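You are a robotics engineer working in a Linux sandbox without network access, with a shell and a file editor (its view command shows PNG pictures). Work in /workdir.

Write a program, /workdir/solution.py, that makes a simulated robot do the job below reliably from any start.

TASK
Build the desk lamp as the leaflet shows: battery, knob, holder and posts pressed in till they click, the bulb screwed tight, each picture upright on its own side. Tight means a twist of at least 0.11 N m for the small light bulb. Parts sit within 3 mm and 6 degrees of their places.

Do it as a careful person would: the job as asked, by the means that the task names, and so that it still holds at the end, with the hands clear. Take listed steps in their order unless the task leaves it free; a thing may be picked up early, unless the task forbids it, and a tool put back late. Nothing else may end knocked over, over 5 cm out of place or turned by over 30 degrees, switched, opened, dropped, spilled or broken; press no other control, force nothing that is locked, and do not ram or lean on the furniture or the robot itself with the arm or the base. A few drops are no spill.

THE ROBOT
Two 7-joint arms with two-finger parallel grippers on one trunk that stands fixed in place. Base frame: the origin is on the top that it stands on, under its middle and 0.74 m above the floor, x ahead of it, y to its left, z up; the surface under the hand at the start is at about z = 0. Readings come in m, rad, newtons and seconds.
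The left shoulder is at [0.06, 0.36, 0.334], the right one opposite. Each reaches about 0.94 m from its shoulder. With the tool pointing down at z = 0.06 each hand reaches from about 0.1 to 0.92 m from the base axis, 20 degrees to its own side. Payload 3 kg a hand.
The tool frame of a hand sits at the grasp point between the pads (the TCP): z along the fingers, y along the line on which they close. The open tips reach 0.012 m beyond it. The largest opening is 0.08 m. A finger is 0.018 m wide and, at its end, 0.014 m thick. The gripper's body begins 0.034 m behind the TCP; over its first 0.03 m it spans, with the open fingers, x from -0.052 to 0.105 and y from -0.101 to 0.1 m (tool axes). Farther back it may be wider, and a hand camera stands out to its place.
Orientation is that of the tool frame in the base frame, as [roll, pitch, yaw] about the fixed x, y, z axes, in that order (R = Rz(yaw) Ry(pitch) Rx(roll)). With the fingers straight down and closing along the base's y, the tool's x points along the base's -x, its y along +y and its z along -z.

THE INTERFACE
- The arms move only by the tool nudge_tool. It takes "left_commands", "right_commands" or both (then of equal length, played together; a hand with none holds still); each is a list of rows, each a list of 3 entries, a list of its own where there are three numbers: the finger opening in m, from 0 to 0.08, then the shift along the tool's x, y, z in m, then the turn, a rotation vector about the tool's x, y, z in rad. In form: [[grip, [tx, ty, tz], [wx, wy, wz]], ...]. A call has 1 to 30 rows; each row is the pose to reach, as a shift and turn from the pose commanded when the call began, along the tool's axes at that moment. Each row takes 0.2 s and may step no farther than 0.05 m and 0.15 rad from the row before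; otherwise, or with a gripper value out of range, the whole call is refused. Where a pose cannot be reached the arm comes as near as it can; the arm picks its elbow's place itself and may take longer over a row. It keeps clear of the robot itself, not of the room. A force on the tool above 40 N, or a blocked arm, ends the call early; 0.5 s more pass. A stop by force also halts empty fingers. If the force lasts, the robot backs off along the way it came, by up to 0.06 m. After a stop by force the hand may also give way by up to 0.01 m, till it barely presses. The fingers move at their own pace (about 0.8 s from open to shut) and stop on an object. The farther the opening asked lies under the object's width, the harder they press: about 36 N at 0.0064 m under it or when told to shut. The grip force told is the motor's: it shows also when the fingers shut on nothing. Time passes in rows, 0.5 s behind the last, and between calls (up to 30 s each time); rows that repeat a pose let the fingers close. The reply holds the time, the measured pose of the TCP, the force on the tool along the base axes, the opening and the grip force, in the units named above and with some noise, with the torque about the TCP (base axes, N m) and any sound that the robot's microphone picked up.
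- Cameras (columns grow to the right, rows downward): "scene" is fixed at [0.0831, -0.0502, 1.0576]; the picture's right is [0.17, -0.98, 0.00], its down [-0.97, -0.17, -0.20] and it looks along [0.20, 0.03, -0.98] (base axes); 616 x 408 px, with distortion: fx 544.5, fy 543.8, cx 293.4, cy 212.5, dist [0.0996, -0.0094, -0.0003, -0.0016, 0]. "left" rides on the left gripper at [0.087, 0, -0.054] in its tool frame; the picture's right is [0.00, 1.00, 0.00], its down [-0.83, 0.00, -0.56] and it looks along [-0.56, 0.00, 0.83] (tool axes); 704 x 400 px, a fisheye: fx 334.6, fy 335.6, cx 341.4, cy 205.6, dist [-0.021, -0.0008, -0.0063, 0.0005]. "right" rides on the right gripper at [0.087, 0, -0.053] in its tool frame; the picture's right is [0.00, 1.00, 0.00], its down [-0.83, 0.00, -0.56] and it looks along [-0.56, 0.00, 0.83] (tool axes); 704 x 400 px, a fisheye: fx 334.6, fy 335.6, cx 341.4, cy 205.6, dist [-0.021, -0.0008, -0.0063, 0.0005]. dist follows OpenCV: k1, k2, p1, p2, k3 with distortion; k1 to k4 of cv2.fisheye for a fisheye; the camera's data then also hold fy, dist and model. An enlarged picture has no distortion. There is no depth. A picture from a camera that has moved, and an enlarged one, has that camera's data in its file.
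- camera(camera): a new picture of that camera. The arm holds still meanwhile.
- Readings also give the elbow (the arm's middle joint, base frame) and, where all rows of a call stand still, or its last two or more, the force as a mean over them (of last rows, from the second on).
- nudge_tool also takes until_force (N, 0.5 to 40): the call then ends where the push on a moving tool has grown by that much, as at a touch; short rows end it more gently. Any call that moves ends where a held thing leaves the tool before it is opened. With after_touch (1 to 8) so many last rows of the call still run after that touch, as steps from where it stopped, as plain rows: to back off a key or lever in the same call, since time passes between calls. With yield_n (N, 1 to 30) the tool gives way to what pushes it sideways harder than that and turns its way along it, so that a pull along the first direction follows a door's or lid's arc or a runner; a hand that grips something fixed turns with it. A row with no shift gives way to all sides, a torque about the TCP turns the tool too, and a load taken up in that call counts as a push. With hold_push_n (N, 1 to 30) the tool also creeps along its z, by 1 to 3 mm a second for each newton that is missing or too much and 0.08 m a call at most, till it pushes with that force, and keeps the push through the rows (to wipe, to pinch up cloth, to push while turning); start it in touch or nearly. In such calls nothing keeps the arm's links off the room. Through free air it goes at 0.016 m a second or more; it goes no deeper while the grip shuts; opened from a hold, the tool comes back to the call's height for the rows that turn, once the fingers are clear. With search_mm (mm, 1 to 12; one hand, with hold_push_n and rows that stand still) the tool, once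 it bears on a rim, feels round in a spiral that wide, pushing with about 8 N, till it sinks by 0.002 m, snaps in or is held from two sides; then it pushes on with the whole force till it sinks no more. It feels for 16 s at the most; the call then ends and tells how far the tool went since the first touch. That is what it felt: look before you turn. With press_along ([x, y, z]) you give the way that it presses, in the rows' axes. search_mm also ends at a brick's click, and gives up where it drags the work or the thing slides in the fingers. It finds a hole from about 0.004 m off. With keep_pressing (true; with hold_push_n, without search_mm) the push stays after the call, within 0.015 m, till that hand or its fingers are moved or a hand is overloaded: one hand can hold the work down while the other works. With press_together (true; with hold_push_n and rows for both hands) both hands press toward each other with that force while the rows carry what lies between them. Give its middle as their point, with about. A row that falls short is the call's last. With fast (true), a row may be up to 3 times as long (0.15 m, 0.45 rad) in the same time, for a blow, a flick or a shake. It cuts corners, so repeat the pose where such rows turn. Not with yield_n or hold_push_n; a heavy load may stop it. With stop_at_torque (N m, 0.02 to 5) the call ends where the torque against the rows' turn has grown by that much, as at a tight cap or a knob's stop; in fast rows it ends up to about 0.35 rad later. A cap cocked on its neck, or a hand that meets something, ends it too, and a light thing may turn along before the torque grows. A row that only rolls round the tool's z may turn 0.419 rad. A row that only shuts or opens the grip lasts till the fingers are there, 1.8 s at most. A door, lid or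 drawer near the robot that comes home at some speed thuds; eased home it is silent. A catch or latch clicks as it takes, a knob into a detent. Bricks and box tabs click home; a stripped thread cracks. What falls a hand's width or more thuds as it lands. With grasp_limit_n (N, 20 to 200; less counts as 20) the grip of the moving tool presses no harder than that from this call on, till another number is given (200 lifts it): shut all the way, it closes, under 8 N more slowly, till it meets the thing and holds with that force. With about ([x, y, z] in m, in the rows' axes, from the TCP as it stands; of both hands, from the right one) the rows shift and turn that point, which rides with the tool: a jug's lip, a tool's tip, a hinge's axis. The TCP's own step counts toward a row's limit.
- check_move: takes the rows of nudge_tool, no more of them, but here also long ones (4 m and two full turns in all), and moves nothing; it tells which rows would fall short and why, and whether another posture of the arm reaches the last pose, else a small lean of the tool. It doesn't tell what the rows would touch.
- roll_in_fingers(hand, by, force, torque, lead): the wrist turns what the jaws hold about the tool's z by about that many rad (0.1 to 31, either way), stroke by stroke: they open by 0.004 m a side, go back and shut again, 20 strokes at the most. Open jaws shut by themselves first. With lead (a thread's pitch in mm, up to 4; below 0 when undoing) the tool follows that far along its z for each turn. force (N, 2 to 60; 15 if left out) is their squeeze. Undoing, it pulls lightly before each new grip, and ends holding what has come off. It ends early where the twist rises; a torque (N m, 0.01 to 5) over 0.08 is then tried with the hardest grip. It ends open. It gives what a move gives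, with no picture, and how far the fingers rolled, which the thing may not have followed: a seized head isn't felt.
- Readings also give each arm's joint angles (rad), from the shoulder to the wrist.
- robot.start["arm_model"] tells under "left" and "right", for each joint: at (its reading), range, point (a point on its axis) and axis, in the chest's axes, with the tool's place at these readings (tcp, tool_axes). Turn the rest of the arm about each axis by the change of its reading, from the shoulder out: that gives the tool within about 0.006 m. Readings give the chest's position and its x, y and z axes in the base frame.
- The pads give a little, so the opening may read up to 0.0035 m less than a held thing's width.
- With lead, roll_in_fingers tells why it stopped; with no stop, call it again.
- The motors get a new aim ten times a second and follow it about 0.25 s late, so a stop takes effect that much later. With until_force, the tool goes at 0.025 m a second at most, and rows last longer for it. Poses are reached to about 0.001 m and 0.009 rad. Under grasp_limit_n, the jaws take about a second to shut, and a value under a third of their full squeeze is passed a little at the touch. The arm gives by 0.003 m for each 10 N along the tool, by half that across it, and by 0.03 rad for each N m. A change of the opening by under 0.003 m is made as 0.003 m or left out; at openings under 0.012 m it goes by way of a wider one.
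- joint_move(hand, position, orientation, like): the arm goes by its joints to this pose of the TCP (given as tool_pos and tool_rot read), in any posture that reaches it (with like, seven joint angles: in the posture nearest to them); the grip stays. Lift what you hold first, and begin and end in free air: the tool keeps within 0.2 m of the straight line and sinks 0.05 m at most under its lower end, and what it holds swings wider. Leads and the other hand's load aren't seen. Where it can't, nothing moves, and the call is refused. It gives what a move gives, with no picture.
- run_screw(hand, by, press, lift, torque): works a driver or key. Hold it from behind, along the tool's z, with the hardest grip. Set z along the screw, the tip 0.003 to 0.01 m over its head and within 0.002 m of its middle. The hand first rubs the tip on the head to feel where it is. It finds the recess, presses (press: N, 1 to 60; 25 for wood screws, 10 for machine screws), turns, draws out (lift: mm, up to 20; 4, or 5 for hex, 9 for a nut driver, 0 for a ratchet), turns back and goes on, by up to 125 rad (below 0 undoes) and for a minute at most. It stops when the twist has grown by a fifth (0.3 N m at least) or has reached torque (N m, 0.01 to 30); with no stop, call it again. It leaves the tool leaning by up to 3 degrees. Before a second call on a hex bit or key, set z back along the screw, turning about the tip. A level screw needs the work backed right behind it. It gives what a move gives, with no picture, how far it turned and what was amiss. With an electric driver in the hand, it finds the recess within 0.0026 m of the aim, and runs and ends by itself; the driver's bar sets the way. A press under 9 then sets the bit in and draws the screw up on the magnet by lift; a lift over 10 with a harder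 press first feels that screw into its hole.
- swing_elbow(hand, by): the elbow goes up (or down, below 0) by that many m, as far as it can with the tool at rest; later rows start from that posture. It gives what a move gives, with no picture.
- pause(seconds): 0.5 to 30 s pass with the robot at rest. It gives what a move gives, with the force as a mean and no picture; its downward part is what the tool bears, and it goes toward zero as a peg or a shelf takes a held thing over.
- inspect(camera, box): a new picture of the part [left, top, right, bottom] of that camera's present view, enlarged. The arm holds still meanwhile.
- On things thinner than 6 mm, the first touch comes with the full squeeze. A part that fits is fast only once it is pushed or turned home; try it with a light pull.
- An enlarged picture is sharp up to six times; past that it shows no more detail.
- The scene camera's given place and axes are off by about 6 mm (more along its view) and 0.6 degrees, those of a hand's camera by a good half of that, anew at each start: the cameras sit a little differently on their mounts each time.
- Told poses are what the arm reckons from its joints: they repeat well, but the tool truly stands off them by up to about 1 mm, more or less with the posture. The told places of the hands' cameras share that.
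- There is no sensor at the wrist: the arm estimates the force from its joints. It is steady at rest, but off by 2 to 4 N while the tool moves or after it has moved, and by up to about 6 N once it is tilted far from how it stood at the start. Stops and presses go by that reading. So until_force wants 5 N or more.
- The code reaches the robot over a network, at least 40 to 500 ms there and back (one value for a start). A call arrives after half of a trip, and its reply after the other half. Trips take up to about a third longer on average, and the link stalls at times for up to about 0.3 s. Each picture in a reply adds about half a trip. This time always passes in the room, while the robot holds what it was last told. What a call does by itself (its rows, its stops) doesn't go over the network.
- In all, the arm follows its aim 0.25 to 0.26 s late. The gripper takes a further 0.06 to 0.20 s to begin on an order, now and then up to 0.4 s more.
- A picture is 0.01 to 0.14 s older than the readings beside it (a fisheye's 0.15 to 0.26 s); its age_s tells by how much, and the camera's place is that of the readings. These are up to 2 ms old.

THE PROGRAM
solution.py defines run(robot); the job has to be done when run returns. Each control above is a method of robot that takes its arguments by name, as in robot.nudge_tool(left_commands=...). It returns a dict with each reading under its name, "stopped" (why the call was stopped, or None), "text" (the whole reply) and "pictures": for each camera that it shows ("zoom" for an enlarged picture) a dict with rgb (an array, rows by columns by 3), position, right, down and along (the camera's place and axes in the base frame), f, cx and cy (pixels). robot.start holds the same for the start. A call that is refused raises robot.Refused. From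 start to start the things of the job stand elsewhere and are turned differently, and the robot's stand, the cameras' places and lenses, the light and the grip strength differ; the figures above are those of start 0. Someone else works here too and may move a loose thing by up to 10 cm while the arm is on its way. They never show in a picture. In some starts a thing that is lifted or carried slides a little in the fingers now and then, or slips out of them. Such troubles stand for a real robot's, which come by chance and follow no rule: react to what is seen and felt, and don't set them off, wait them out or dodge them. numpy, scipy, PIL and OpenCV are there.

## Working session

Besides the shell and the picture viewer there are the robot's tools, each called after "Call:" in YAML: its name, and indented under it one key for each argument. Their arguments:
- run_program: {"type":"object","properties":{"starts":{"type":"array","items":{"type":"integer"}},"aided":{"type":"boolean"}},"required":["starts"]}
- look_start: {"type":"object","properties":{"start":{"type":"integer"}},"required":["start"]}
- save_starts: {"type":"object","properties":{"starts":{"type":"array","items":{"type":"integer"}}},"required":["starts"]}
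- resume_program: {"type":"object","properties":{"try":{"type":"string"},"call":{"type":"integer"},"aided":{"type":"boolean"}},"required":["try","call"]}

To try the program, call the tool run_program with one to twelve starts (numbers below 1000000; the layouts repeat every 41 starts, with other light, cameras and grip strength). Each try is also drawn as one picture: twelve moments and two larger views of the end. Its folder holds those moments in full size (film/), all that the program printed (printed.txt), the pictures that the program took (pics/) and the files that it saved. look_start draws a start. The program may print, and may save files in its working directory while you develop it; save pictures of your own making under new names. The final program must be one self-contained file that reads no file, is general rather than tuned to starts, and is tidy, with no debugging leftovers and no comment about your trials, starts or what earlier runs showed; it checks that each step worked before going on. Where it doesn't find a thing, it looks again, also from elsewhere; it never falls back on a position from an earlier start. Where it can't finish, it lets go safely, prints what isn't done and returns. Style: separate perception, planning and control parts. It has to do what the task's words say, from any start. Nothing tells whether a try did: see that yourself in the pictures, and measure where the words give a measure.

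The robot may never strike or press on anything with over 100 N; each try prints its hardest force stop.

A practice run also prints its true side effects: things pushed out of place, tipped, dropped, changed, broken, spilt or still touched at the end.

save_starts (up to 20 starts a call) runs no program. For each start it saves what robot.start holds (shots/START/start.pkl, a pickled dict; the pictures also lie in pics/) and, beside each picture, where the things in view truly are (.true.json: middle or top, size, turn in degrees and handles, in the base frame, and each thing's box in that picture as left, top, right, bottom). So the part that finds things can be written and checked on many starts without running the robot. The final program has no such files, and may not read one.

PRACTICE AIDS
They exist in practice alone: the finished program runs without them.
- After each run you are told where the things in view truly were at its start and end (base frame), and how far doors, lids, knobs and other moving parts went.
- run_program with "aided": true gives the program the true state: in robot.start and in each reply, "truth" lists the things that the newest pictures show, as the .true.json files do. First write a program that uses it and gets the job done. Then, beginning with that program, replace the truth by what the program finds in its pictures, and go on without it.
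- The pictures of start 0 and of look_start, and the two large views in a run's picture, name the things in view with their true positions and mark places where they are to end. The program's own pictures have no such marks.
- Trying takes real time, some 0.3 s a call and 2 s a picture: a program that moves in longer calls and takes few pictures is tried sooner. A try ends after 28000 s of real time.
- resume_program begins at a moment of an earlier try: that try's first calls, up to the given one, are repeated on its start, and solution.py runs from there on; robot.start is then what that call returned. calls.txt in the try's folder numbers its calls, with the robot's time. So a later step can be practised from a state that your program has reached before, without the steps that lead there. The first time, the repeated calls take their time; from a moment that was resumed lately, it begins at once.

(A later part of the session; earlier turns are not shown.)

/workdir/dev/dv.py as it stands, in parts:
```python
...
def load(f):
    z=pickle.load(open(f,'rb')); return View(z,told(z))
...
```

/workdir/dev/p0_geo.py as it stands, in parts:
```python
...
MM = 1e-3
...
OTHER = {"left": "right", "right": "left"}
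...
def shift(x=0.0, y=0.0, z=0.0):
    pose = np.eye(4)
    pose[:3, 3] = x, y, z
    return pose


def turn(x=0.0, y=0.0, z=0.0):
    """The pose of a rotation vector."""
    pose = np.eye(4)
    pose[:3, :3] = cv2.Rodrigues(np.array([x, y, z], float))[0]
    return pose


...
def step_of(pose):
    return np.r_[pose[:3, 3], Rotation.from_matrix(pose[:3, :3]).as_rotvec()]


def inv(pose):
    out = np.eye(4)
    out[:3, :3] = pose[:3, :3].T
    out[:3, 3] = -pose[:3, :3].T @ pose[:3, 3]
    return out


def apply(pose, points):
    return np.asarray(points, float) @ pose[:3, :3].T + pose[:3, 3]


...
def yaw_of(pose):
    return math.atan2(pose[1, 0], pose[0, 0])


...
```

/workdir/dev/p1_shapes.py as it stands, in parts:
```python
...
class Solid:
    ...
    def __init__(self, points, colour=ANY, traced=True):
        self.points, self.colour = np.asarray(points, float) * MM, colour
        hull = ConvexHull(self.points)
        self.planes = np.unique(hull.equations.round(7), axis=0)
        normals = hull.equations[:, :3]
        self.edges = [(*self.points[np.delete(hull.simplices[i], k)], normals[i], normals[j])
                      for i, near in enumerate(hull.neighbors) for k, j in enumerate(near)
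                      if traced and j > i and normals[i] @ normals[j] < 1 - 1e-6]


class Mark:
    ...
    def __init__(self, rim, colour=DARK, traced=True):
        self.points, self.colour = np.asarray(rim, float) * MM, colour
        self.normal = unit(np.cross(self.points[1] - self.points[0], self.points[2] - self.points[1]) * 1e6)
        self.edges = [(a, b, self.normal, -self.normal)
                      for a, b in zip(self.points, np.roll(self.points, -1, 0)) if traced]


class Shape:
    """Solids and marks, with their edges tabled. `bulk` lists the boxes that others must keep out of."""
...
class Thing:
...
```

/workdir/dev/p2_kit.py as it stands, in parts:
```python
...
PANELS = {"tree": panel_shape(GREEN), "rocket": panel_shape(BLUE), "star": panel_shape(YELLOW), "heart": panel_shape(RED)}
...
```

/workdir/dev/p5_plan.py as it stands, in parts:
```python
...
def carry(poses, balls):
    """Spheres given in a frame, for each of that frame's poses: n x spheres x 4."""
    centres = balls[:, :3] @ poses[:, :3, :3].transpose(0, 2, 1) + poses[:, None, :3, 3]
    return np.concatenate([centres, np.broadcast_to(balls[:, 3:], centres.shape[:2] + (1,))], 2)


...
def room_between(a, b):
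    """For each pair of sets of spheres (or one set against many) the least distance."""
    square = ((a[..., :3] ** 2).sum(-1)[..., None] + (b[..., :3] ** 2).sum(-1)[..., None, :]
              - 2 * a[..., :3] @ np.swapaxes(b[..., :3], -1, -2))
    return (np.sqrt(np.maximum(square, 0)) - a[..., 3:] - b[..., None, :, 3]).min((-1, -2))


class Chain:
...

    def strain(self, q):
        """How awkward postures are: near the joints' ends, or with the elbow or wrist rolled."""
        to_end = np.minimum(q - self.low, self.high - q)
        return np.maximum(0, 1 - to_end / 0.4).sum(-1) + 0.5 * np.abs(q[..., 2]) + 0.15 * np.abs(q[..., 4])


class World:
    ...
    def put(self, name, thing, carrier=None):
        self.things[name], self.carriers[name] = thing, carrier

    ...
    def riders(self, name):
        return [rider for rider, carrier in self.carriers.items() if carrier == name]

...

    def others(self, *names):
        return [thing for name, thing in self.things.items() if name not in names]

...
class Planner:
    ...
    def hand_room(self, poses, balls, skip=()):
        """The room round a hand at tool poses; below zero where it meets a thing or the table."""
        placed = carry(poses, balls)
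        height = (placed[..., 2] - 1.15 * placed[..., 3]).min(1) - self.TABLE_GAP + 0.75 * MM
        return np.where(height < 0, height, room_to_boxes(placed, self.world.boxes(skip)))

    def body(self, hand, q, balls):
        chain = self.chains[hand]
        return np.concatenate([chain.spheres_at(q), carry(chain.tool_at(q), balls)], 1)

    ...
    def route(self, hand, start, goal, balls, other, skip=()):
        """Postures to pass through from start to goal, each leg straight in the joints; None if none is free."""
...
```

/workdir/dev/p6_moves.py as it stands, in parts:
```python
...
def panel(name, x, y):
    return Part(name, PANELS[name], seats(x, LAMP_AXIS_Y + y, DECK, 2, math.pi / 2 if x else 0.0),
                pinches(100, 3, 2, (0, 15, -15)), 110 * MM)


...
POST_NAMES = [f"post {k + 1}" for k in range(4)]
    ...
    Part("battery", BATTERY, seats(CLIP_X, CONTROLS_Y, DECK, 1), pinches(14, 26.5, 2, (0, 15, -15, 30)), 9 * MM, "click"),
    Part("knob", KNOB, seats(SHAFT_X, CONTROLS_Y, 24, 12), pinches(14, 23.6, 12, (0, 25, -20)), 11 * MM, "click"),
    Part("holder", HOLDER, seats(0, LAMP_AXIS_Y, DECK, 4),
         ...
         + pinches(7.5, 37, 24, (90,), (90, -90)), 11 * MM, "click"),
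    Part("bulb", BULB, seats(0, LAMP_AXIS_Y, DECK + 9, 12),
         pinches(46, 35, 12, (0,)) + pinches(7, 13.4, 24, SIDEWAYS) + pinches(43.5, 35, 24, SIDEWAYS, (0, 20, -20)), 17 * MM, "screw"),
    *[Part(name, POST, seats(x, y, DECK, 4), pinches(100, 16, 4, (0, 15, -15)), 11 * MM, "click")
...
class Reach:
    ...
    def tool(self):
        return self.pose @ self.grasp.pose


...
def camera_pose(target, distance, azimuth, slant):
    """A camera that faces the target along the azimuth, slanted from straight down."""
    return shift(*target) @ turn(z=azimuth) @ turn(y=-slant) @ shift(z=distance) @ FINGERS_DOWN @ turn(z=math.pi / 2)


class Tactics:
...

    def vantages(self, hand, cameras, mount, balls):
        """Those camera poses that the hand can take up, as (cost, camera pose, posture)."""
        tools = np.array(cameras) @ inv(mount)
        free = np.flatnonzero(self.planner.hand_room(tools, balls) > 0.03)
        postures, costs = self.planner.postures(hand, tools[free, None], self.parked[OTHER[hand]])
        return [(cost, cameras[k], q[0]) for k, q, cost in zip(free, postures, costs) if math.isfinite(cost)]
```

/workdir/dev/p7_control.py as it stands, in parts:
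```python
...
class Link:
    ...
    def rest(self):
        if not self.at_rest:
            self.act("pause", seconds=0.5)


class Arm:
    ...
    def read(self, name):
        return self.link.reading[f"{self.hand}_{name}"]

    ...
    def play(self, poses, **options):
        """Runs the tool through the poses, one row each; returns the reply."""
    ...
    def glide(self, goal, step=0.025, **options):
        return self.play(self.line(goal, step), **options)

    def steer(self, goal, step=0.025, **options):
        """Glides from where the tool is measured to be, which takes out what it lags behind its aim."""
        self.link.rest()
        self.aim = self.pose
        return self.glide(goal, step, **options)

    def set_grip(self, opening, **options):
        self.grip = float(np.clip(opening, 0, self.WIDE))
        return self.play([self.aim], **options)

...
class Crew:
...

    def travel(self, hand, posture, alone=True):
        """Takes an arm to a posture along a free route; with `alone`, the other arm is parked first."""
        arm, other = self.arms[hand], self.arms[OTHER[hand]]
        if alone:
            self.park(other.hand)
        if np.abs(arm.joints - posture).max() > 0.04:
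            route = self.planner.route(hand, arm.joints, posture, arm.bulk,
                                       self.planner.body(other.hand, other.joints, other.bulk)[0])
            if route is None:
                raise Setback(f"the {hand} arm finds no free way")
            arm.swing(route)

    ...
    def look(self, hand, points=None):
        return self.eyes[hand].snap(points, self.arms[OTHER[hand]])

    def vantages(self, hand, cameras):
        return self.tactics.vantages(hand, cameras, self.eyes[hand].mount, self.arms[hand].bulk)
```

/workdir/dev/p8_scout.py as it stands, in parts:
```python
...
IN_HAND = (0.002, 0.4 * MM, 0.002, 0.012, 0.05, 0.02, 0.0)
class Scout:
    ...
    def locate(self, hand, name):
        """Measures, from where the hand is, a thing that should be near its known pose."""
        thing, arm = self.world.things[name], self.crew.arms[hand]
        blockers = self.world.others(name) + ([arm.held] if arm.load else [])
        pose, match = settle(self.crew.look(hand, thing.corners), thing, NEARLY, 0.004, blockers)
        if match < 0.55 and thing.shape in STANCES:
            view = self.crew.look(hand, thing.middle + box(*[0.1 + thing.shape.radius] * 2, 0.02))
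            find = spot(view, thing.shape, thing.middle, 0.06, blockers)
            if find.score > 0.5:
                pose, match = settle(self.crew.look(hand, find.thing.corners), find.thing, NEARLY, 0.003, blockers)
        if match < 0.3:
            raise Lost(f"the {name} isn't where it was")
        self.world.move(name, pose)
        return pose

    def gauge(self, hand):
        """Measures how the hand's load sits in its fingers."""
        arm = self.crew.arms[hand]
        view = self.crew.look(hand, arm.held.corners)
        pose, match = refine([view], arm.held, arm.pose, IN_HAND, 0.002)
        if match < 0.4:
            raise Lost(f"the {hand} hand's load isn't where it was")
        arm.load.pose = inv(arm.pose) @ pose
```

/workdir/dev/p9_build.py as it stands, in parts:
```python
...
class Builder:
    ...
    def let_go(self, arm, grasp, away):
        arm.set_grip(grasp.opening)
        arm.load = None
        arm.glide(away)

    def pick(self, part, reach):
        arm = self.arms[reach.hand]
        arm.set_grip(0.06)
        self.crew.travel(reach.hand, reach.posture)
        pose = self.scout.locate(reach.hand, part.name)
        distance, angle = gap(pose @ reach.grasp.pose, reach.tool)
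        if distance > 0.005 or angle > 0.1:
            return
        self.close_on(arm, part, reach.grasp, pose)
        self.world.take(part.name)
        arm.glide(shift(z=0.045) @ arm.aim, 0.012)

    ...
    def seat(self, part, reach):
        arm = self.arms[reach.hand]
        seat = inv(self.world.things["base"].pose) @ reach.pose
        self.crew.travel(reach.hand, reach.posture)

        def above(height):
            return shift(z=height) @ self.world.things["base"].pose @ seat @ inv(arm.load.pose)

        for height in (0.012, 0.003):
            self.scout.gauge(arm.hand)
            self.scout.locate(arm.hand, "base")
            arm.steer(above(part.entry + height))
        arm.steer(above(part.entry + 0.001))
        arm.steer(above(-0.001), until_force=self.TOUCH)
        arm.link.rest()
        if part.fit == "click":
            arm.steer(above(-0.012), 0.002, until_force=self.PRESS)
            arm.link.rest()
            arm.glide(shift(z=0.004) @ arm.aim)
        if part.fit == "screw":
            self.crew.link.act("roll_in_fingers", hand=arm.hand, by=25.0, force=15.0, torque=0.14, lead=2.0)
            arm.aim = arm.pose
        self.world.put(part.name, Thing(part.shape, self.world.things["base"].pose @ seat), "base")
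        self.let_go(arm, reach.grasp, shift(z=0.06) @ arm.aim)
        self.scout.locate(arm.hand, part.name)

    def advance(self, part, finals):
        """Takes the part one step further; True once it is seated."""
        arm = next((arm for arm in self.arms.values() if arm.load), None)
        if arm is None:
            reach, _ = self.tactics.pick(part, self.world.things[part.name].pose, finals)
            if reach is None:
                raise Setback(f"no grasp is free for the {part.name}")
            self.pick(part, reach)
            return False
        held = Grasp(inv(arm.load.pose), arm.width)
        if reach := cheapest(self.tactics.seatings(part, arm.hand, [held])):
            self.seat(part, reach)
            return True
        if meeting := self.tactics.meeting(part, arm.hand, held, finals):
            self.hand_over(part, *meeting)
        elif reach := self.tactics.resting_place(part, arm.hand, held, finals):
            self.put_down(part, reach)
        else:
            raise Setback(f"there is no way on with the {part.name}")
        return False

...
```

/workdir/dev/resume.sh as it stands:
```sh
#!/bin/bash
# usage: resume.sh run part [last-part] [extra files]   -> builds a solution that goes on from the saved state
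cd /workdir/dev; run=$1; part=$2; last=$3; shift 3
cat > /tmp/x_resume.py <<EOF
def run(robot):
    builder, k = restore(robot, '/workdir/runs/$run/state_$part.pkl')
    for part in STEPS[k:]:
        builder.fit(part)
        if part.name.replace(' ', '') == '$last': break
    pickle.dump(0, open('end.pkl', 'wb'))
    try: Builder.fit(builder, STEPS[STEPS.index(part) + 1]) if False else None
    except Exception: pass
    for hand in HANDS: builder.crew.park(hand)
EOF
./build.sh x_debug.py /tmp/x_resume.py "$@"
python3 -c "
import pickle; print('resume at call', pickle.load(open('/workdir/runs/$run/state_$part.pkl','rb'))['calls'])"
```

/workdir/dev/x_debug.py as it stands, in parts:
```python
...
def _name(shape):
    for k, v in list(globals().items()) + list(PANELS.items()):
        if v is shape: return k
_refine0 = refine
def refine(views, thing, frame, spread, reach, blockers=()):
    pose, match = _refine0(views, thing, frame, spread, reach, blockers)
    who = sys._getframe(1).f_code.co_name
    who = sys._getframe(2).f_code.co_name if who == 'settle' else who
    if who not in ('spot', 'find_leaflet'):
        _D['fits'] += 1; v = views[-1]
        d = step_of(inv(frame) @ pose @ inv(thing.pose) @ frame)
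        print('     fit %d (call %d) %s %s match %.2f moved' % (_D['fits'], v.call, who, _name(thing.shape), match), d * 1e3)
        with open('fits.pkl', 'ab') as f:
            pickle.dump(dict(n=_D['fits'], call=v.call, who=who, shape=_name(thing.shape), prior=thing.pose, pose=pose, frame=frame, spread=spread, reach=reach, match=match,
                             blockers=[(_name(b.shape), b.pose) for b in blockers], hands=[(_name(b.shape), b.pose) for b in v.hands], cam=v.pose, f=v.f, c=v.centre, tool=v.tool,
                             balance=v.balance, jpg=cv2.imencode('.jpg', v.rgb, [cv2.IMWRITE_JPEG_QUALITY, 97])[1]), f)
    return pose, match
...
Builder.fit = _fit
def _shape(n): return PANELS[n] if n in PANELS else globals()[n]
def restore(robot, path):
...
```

```bash
cd /workdir/dev; python3 - <<'E'
s=open('p1_shapes.py').read()
s=s.replace('''        self.points, self.colour = np.asarray(points, float) * MM, colour
        hull''','''        self.points, self.colour, self.traced = np.asarray(points, float) * MM, colour, traced
        hull''').replace('''np.asarray(rim, float) * MM, colour
''','''np.asarray(rim, float) * MM, colour, traced
''').replace("        self.points, self.colour = np.asarray(rim","        self.points, self.colour, self.traced = np.asarray(rim")
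s+='''

def joined(first, *others):
    """The things as one rigid thing, in the first one's frame."""
    pieces = [type(piece)(apply(inv(first.pose) @ thing.pose, piece.points) / MM, piece.colour, piece.traced)
              for thing in others for piece in thing.shape.pieces]
    return Thing(Shape(*first.shape.pieces, *pieces), first.pose) if others else first
'''
open('p1_shapes.py','w').write(s)

s=open('p5_plan.py').read()
s=s.replace('''    def others(self''','''    def whole(self, name):
        """A thing with all that rides on it."""
        return joined(*[self.things[each] for each in (name, *self.riders(name))])

    def others(self''')
open('p5_plan.py','w').write(s)

s=open('p6_moves.py').read()
s=s[:s.index('    def vantages')]+'''    def vantages(self, hand, cameras, mount, balls, other=None):
        """Those camera poses that the hand can take up, as (cost, camera pose, posture)."""
        tools, other = np.array(cameras) @ inv(mount), self.parked[OTHER[hand]] if other is None else other
        free = np.flatnonzero((self.planner.hand_room(tools, balls) > 0.03) & (room_between(carry(tools, balls), other) > 0.05))
        postures, costs = self.planner.postures(hand, tools[free, None], other)
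        return [(cost, cameras[k], q[0]) for k, q, cost in zip(free, postures, costs) if math.isfinite(cost)]
'''
s=s.replace("DECK + 9, 12","DECK + 11.3, 12").replace("17 * MM, \"screw\"","15 * MM, \"screw\"").replace("CONTROLS_Y, 24, 12","CONTROLS_Y, 24.5, 12")
s=s.replace("(0, 15, -15)), 110 * MM)","(0, 15, -15)), 110 * MM, \"slide\")")
open('p6_moves.py','w').write(s)

s=open('p7_control.py').read()
s=s.replace('''            route = self.planner.route(hand, arm.joints, posture, arm.bulk,
                                       self.planner.body(other.hand, other.joints, other.bulk)[0])
''','''            route = self.planner.route(hand, arm.joints, posture, arm.bulk, self.body(other.hand))
''').replace('''    def travel(self''','''    def body(self, hand):
        return self.planner.body(hand, self.arms[hand].joints, self.arms[hand].bulk)[0]

    def travel(self''').replace('''    def vantages(self, hand, cameras):
        return self.tactics.vantages(hand, cameras, self.eyes[hand].mount, self.arms[hand].bulk)''','''    def vantages(self, hand, cameras, alone=True):
        other = None if alone else self.body(OTHER[hand])
        return self.tactics.vantages(hand, cameras, self.eyes[hand].mount, self.arms[hand].bulk, other)''')
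s=s.replace('''    def set_grip(self''','''    def relax(self):
        """Takes off whatever push the tool is left with."""
        self.link.rest()
        self.glide(self.pose)

    def set_grip(self''')
open('p7_control.py','w').write(s)

s=open('p8_scout.py').read()
s=s.replace('''        thing, arm = self.world.things[name], self.crew.arms[hand]
        blockers = self.world.others(name) + ([arm.held] if arm.load else [])
''','''        thing, arm = self.world.things[name], self.crew.arms[hand]
        blockers = self.world.others(name) + ([arm.held] if arm.load else [])
        if name == "base" and "post 4" in self.world.riders(name):
            thing = joined(thing, *[self.world.things[n] for n in POST_NAMES])
            blockers = self.world.others(name, *POST_NAMES) + ([arm.held] if arm.load else [])
''')
s=s.replace('''        pose, match = refine([view], arm.held, arm.pose, IN_HAND, 0.002)
        if match < 0.4:''','''        pose, match = refine([view], arm.held, arm.pose, IN_HAND, 0.002)
        if match < 0.3:''')
s+='''
    def gauge_panel(self, hand):
        """Measures a held panel, which its own camera sees edge on, with the other camera as well."""
        arm, helper = self.crew.arms[hand], OTHER[hand]
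        held, lamp = arm.held, self.world.whole("base")
        target = held.middle - (0, 0, 0.05)
        cameras = [camera_pose(target, distance, yaw_of(held.pose) + side + more, slant) for side in (-math.pi / 2, math.pi / 2)
                   for more in (0, 0.45, -0.45, 0.85, -0.85) for distance in (0.4, 0.5) for slant in (0.7, 0.9, 1.1)]
        vantages = self.crew.vantages(helper, cameras, alone=False)
        _, _, posture = min(vantages, key=lambda v: v[0] - 4 * abs(v[1][:3, 2] @ held.pose[:3, 1]))
        self.crew.travel(helper, posture, alone=False)
        view = self.crew.look(helper, np.vstack([held.corners, lamp.corners]))
        seen, match = refine([view], lamp, lamp.pose, (0.003,) * 3 + (0.006,) * 3 + (0,), 0.003, [held])
        view.pose = lamp.pose @ inv(seen) @ view.pose
        pose, match = refine([view], held, arm.pose, (0.003, 0, 0.003, 0, 0.05, 0, 0), 0.004, [lamp])
        own = self.crew.look(hand, held.corners)
        pose, match = refine([view, own], Thing(held.shape, pose), arm.pose, (0.001, 0.3 * MM, 0.001, 0.008, 0.01, 0.008, 0), 1 * MM)
        arm.load.pose = inv(arm.pose) @ pose
'''
open('p8_scout.py','w').write(s)

s=open('p9_build.py').read()
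s=s.replace('''        pose = self.scout.locate(reach.hand, part.name)
''','''        self.scout.locate(reach.hand, "rack" if self.world.carriers[part.name] == "rack" else part.name)
        pose = self.world.things[part.name].pose
''')
old=s[s.index('        for height in (0.012, 0.003)'):s.index('    def advance')]
new='''        for height in (0.012, 0.003):
            self.scout.locate(arm.hand, "base")
            self.scout.gauge_panel(arm.hand) if part.fit == "slide" else self.scout.gauge(arm.hand)
            arm.steer(above(part.entry + height))
        arm.steer(above(part.entry + 0.001))
        arm.steer(above(-0.001), until_force=self.TOUCH)
        arm.link.rest()
        if part.fit == "click":
            arm.steer(above(-0.012), 0.002, until_force=self.PRESS)
        arm.relax()
        if part.fit == "screw":
            self.screw(arm, reach.grasp)
        self.world.put(part.name, Thing(part.shape, self.world.things["base"].pose @ seat), "base")
        self.let_go(arm, reach.grasp, shift(z=0.06) @ arm.aim)

    def screw(self, arm, grasp):
        axis, stops = arm.pose, 0
        for _ in range(10):
            axis[2, 3] = arm.pose[2, 3]
            arm.set_grip(grasp.opening)
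            axis = axis @ turn(z=np.clip(arm.chain.roll_to(arm.joints, -1.7), -3, 3))
            arm.steer(axis)
            arm.set_grip(0.0)
            for _ in range(2):
                reply = arm.play([arm.aim @ turn(z=0.055 * (k + 1)) for k in range(27)], hold_push_n=12.0, stop_at_torque=0.25)
                if reply["stopped"]:
                    break
            axis = axis @ turn(z=step_of(inv(axis) @ arm.pose)[5])
            stops = stops + 1 if reply["stopped"] else 0
            if stops == 2:
                break
        arm.aim = arm.pose

'''
s=s.replace(old,new)
open('p9_build.py','w').write(s)
s=open('p5_plan.py').read()
s=s.replace('''    def strain(self''','''    def roll_to(self, q, angle):
        """The turn about the tool's z that brings the wrist to an angle from the middle of its range."""
        return angle - (self.axes[6] @ self.tool[:3, 2]) * (q[6] - (self.low[6] + self.high[6]) / 2)

    def strain(self''')
open('p5_plan.py','w').write(s)
s=open('x_debug.py').read()
s=s.replace('''        if v is shape: return k
''','''        if v is shape: return k
    return shape.pieces and [(type(p).__name__, p.points, p.colour, p.traced) for p in shape.pieces]
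''').replace("v.call, who, _name(thing.shape), match)","v.call, who, str(_name(thing.shape))[:8], match)")
open('x_debug.py','w').write(s)
s=open('dw.py').read()
s=s.replace("def _shape(n): return PANELS","def _shape(n): return Shape(*[globals()[t](p/MM,c,tr) for t,p,c,tr in n]) if isinstance(n,list) else PANELS")
open('dw.py','w').write(s)
E
./resume.sh 011_start1 tree roof
```

```text
resume at call 404
```

Call:
resume_program:
  try: "011_start1"
  call: 404

```text
start 1: the program crashed; ended at 727 s after 56 calls; force stops 0; side effects: lp rocket is still touched; picture: runs/014_start1/film.png
truly, at the start (base frame, m): lamp base middle [0.264, 0.076, 0.018], turned 99.0 degrees; green tree panel middle [0.413, 0.489, 0.059], turned -95.0 degrees; blue rocket panel middle [0.4, 0.326, 0.059], turned -95.0 degrees; yellow star panel middle [0.393, 0.244, 0.059], turned -95.0 degrees; red heart panel middle [0.404, 0.408, 0.059], turned -95.0 degrees; lamp roof middle [0.215, 0.332, 0.012], turned 157.0 degrees; corner post middle [0.438, -0.087, 0.072], turned -90.0 degrees; corner post middle [0.438, -0.139, 0.072], turned -90.0 degrees; corner post middle [0.438, -0.191, 0.072], turned -90.0 degrees; corner post middle [0.438, -0.243, 0.072], turned -90.0 degrees; bulb holder middle [0.504, -0.019, 0.014], turned 105.0 degrees; small light bulb middle [0.48, 0.089, 0.014], turned -61.0 degrees; lamp battery middle [0.25, 0.191, 0.009], turned 160.0 degrees; dimmer knob middle [0.171, -0.101, 0.009], turned 165.0 degrees; panel stand middle [0.402, 0.367, 0.01], turned -95.0 degrees; lamp leaflet middle [0.66, 0.11, 0.133], turned -90.0 degrees
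truly, at the end (base frame, m): lamp base middle [0.262, 0.07, 0.018], turned 93.0 degrees; green tree panel middle [0.191, 0.066, 0.075], turned -87.0 degrees; blue rocket panel middle [0.398, 0.326, 0.104], turned -95.0 degrees; yellow star panel middle [0.393, 0.244, 0.059], turned -95.0 degrees; red heart panel middle [0.405, 0.407, 0.059], turned -95.0 degrees; lamp roof middle [0.215, 0.332, 0.012], turned 157.0 degrees; corner post middle [0.194, 0.026, 0.074], turned 4.0 degrees; corner post middle [0.19, 0.106, 0.074], turned 4.0 degrees; corner post middle [0.274, 0.031, 0.074], turned 4.0 degrees; corner post middle [0.394, 0.168, 0.02], turned 85.0 degrees; bulb holder middle [0.232, 0.068, 0.028], turned -179.0 degrees; small light bulb middle [0.232, 0.068, 0.062], turned -149.0 degrees; lamp battery middle [0.321, 0.048, 0.029], turned 93.0 degrees; dimmer knob middle [0.318, 0.109, 0.033], turned 110.0 degrees; panel stand middle [0.402, 0.367, 0.01], turned -95.0 degrees; lamp leaflet middle [0.66, 0.11, 0.133], turned -90.0 degrees
 
 447  706.5 travel    left  joint_move [348.7 188.  323.2] F [-3.4  0.5 -0.5] Mz -0.09 w 13.7 g 0    
 448  708.5 travel    left  joint_move [329.5 341.7 469.9] F [-0.1  1.3 -0.7] Mz -0.07 w 13.7 g 0    
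 449  710.9 travel    right joint_move [480.1 -14.9 267.6] F [-3.  -1.6 -0.7] Mz -0.37 w 59.8 g 0    
 450  712.7 travel    right joint_move [ 372.2 -109.7  207.9] F [-3.9 -2.2 -0.8] Mz -0.50 w 59.8 g 0    
 451  714.9 travel    right joint_move [447.   59.8 145.8] F [-2.7  0.1  2.2] Mz -0.09 w 59.8 g 0    
 452  717.0 travel    right joint_move [398.5 326.3 163.7] F [ 1.3 -0.5 -1.2] Mz -0.10 w 59.8 g 0    
 453  718.2 rest      right pause      [399.1 326.1 164. ] F [ 1.9 -1.6 -1.5] Mz -0.14 w 59.8 g 0    
     fit 10 (call 454) locate RACK match 0.96 moved [-0.97 -1.04 -0.15 -0.67 -0.28 -3.57]
 455  720.0 close_on  right nudge_tool [398.  325.6 139.4] F [ 2.6  0.8 -1.1] Mz 0.02 w 13.9 g 0 rows 1 [ 0.93  1.22 24.8   0.34  1.5   3.9 ]   
 456  721.2 rest      right pause      [398.  325.6 139.5] F [ 2.5  0.6 -0.9] Mz 0.02 w 13.9 g 0    
 457  723.3 close_on  right nudge_tool [397.8 325.1 103.7] F [ 1.8 -1.4 -0.5] Mz 0.03 w 13.9 g 0 rows 2 [ 0.35  0.19 35.3   0.34  1.5   3.9 ] {'until_force': 8.0}  
 458  724.4 set_grip  right nudge_tool [397.8 325.2 103.9] F [ 2.1 -1.5 -0.5] Mz 0.02 w 2.5 g 32 rows 1 [0. 0. 0. 0. 0. 0.]   
 459  725.5 rest      right pause      [397.8 325.2 103.9] F [ 2.  -1.5 -0.6] Mz 0.03 w 2.5 g 32    
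 460  727.0 pick      right nudge_tool [397.7 325.6 149.4] F [ 1.8  1.4 -3.4] Mz -0.07 w 2.5 g 32 rows 4 [ -0.02   0.06 -45.     0.     0.     0.  ]   
Traceback (most recent call last):
  File "solution.py", line 1732, in run
    builder.fit(part)
    ~~~~~~~~~~~^^^^^^
  File "solution.py", line 1713, in _fit
    return _fit0(self, part)
  File "solution.py", line 1643, in fit
    if self.advance(part, finals):
       ~~~~~~~~~~~~^^^^^^^^^^^^^^
  File "solution.py", line 1630, in advance
    self.seat(part, reach)
    ~~~~~~~~~^^^^^^^^^^^^^
  File "solution.py", line 1581, in seat
    self.crew.travel(reach.hand, reach.posture)
    ~~~~~~~~~~~~~~~~^^^^^^^^^^^^^^^^^^^^^^^^^^^
  File "solution.py", line 1349, in travel
    raise Setback(f"the {hand} arm finds no free way")
<run_path>.Setback: the right arm finds no free way
```

```bash
cd /workdir/dev; cut -c1-200 ../runs/014_start1/printed.txt | grep -v pause | sed -E 's/ +/ /g; s/\[ /[/g' | head -52
```

```text
===== tree after call 405 cpu 1 real 228
 406 646.4 set_grip left nudge_tool [330.4 341.9 469.8] F [-0.6 0.7 -0.7] Mz -0.04 w 60.5 g 0 rows 1 [0. 0. 0. 0. 0. 0.] 
 407 648.4 travel right joint_move [435.8 -98.5 417. ] F [0.3 -0.7 -1.9] Mz -0.20 w 26.9 g 0 
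 408 650.1 travel right joint_move [329.4 -342.1 600.3] F [2.7 -0.1 -0.6] Mz 0.01 w 26.9 g 0 
 409 651.7 travel right joint_move [330.2 -342.2 469.8] F [1.8 0.7 -1.1] Mz 0.01 w 26.9 g 0 
 410 655.4 travel left joint_move [411.1 489.7 164. ] F [-1.4 0.4 0.7] Mz 0.21 w 60.5 g 0 
 fit 1 (call 412) locate RACK match 0.93 moved [1.92 0.56 0.22 2. 1.12 10.2 ]
 413 658.5 close_on left nudge_tool [411.7 489.6 139.8] F [-1.3 0.5 0.1] Mz 0.09 w 14.5 g 0 rows 1 [0.2 0.78 24.5 1.99 4.14 -7.27] 
 415 661.8 close_on left nudge_tool [411.9 489.9 103.9] F [-0.8 0.5 1.8] Mz 0.27 w 14.5 g 0 rows 2 [0.17 0.08 35.3 -0. 0.14 -0.27] {'until_force': 8.0} 
 416 662.8 set_grip left nudge_tool [411.8 489.9 103.9] F [-0.7 0.5 1.9] Mz 0.24 w 2.5 g 32 rows 1 [0. 0. 0. 0. 0. 0.] 
 418 665.5 pick left nudge_tool [411.4 489.6 149.4] F [-0.9 0.9 -0.6] Mz -0.01 w 2.5 g 32 rows 4 [0.05 -0.07 -45. 0. 0. 0. ] 
 419 667.7 travel left joint_move [411.1 489.2 369.6] F [-0.9 0.9 -0.6] Mz 0.21 w 2.5 g 32 
 420 669.6 travel left joint_move [416.4 317.7 338.4] F [-0.6 2.1 0.5] Mz 0.09 w 2.5 g 32 
 421 671.5 travel left joint_move [338.8 161.6 302.5] F [-0.3 2.6 0.3] Mz 0.10 w 2.5 g 32 
 422 673.4 travel left joint_move [190.8 65. 264.4] F [-0.1 1.5 0.9] Mz 0.05 w 2.5 g 32 
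 fit 2 (call 424) locate [('Solid match 0.48 moved [1.5 0.67 0.23 -0.27 0.05 -6.6 ]
 425 678.0 travel right joint_move [492.4 -161.9 521.4] F [1.6 -0.8 0.6] Mz -0.14 w 26.9 g 0 
 426 680.5 travel right joint_move [534.2 86.7 388.2] F [1.2 0.8 -1.7] Mz -0.02 w 26.9 g 0 
 fit 3 (call 428) gauge_panel [('Solid match 0.41 moved [-0.56 0.69 -0.1 -1.16 1.79 -3.99]
 fit 4 (call 428) gauge_panel tree match 0.92 moved [-0.65 0. 0.83 -0. 1.16 -0. ]
 fit 5 (call 429) gauge_panel tree match 0.92 moved [0.01 -0.13 0.03 0.72 0.03 -4.73]
 430 683.5 seat left nudge_tool [192.1 67.1 241.6] F [-1.3 0.8 0.3] Mz 0.21 w 2.5 g 32 rows 1 [1.71 1.45 22.2 0.62 0.03 6.54] 
 fit 6 (call 432) locate [('Solid match 0.51 moved [-0.14 0.55 0.13 0.36 -0.03 4.4 ]
 433 686.8 travel right joint_move [535.8 89.3 365.3] F [-0.3 0.2 -2. ] Mz 0.04 w 26.9 g 0 
 fit 7 (call 435) gauge_panel [('Solid match 0.40 moved [-0.96 0.7 -0.31 -1.12 2.99 -6.58]
 fit 8 (call 435) gauge_panel tree match 0.92 moved [-0.05 0. 0.05 -0. 1.29 -0. ]
 fit 9 (call 436) gauge_panel tree match 0.93 moved [0.03 -0.01 -0.02 0.05 -0.31 0.13]
 437 689.6 seat left nudge_tool [192.8 67.5 233.2] F [-1.1 1. 0. ] Mz 0.29 w 2.5 g 32 rows 1 [0.21 0.14 8.64 0.7 -0.6 2.02] 
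 439 691.7 seat left nudge_tool [192.2 66.4 231. ] F [-0.8 0.9 0.1] Mz 0.30 w 2.5 g 32 rows 1 [-0.27 -0.29 1.94 0.7 -0.6 2.02] 
 441 698.4 seat left nudge_tool [191.7 67.1 119.9] F [-2.5 0.6 1.7] Mz 0.18 w 2.5 g 32 rows 5 [0.92 0.11 111.74 0.7 -0.6 2.02] {'until_force': 8.0} stopped in row 5 (left hand): 
 443 700.4 relax left nudge_tool [191.6 67.1 119.9] F [-2.4 0.7 1.6] Mz 0.18 w 2.5 g 32 rows 1 [0. 0. 0. 0. 0. 0.] 
 444 701.5 set_grip left nudge_tool [191.7 67.1 119.8] F [-2.5 0.8 1.1] Mz 0.16 w 13.7 g 0 rows 1 [0. 0. 0. 0. 0. 0.] 
 445 702.8 let_go left nudge_tool [192. 68.3 180.1] F [-2.2 0.5 -1.4] Mz 0.02 w 13.7 g 0 rows 3 [-0.12 -0.02 -60. 0. 0. 0. ] 
===== rocket after call 445 cpu 5 real 300
 446 704.2 set_grip right nudge_tool [535.9 89.3 365.3] F [-0.4 0.1 -1.6] Mz 0.04 w 59.8 g 0 rows 1 [0. 0. 0. 0. 0. 0.] 
 447 706.5 travel left joint_move [348.7 188. 323.2] F [-3.4 0.5 -0.5] Mz -0.09 w 13.7 g 0 
 448 708.5 travel left joint_move [329.5 341.7 469.9] F [-0.1 1.3 -0.7] Mz -0.07 w 13.7 g 0 
 449 710.9 travel right joint_move [480.1 -14.9 267.6] F [-3. -1.6 -0.7] Mz -0.37 w 59.8 g 0 
 450 712.7 travel right joint_move [372.2 -109.7 207.9] F [-3.9 -2.2 -0.8] Mz -0.50 w 59.8 g 0 
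 451 714.9 travel right joint_move [447. 59.8 145.8] F [-2.7 0.1 2.2] Mz -0.09 w 59.8 g 0 
 452 717.0 travel right joint_move [398.5 326.3 163.7] F [1.3 -0.5 -1.2] Mz -0.10 w 59.8 g 0 
 fit 10 (call 454) locate RACK match 0.96 moved [-0.97 -1.04 -0.15 -0.67 -0.28 -3.57]
 455 720.0 close_on right nudge_tool [398. 325.6 139.4] F [2.6 0.8 -1.1] Mz 0.02 w 13.9 g 0 rows 1 [0.93 1.22 24.8 0.34 1.5 3.9 ] 
 457 723.3 close_on right nudge_tool [397.8 325.1 103.7] F [1.8 -1.4 -0.5] Mz 0.03 w 13.9 g 0 rows 2 [0.35 0.19 35.3 0.34 1.5 3.9 ] {'until_force': 8.0} 
 458 724.4 set_grip right nudge_tool [397.8 325.2 103.9] F [2.1 -1.5 -0.5] Mz 0.02 w 2.5 g 32 rows 1 [0. 0. 0. 0. 0. 0.] 
 460 727.0 pick right nudge_tool [397.7 325.6 149.4] F [1.8 1.4 -3.4] Mz -0.07 w 2.5 g 32 rows 4 [-0.02 0.06 -45. 0. 0. 0. ] 
Traceback (most recent call last):
 File "solution.py", line 1732, in run
```

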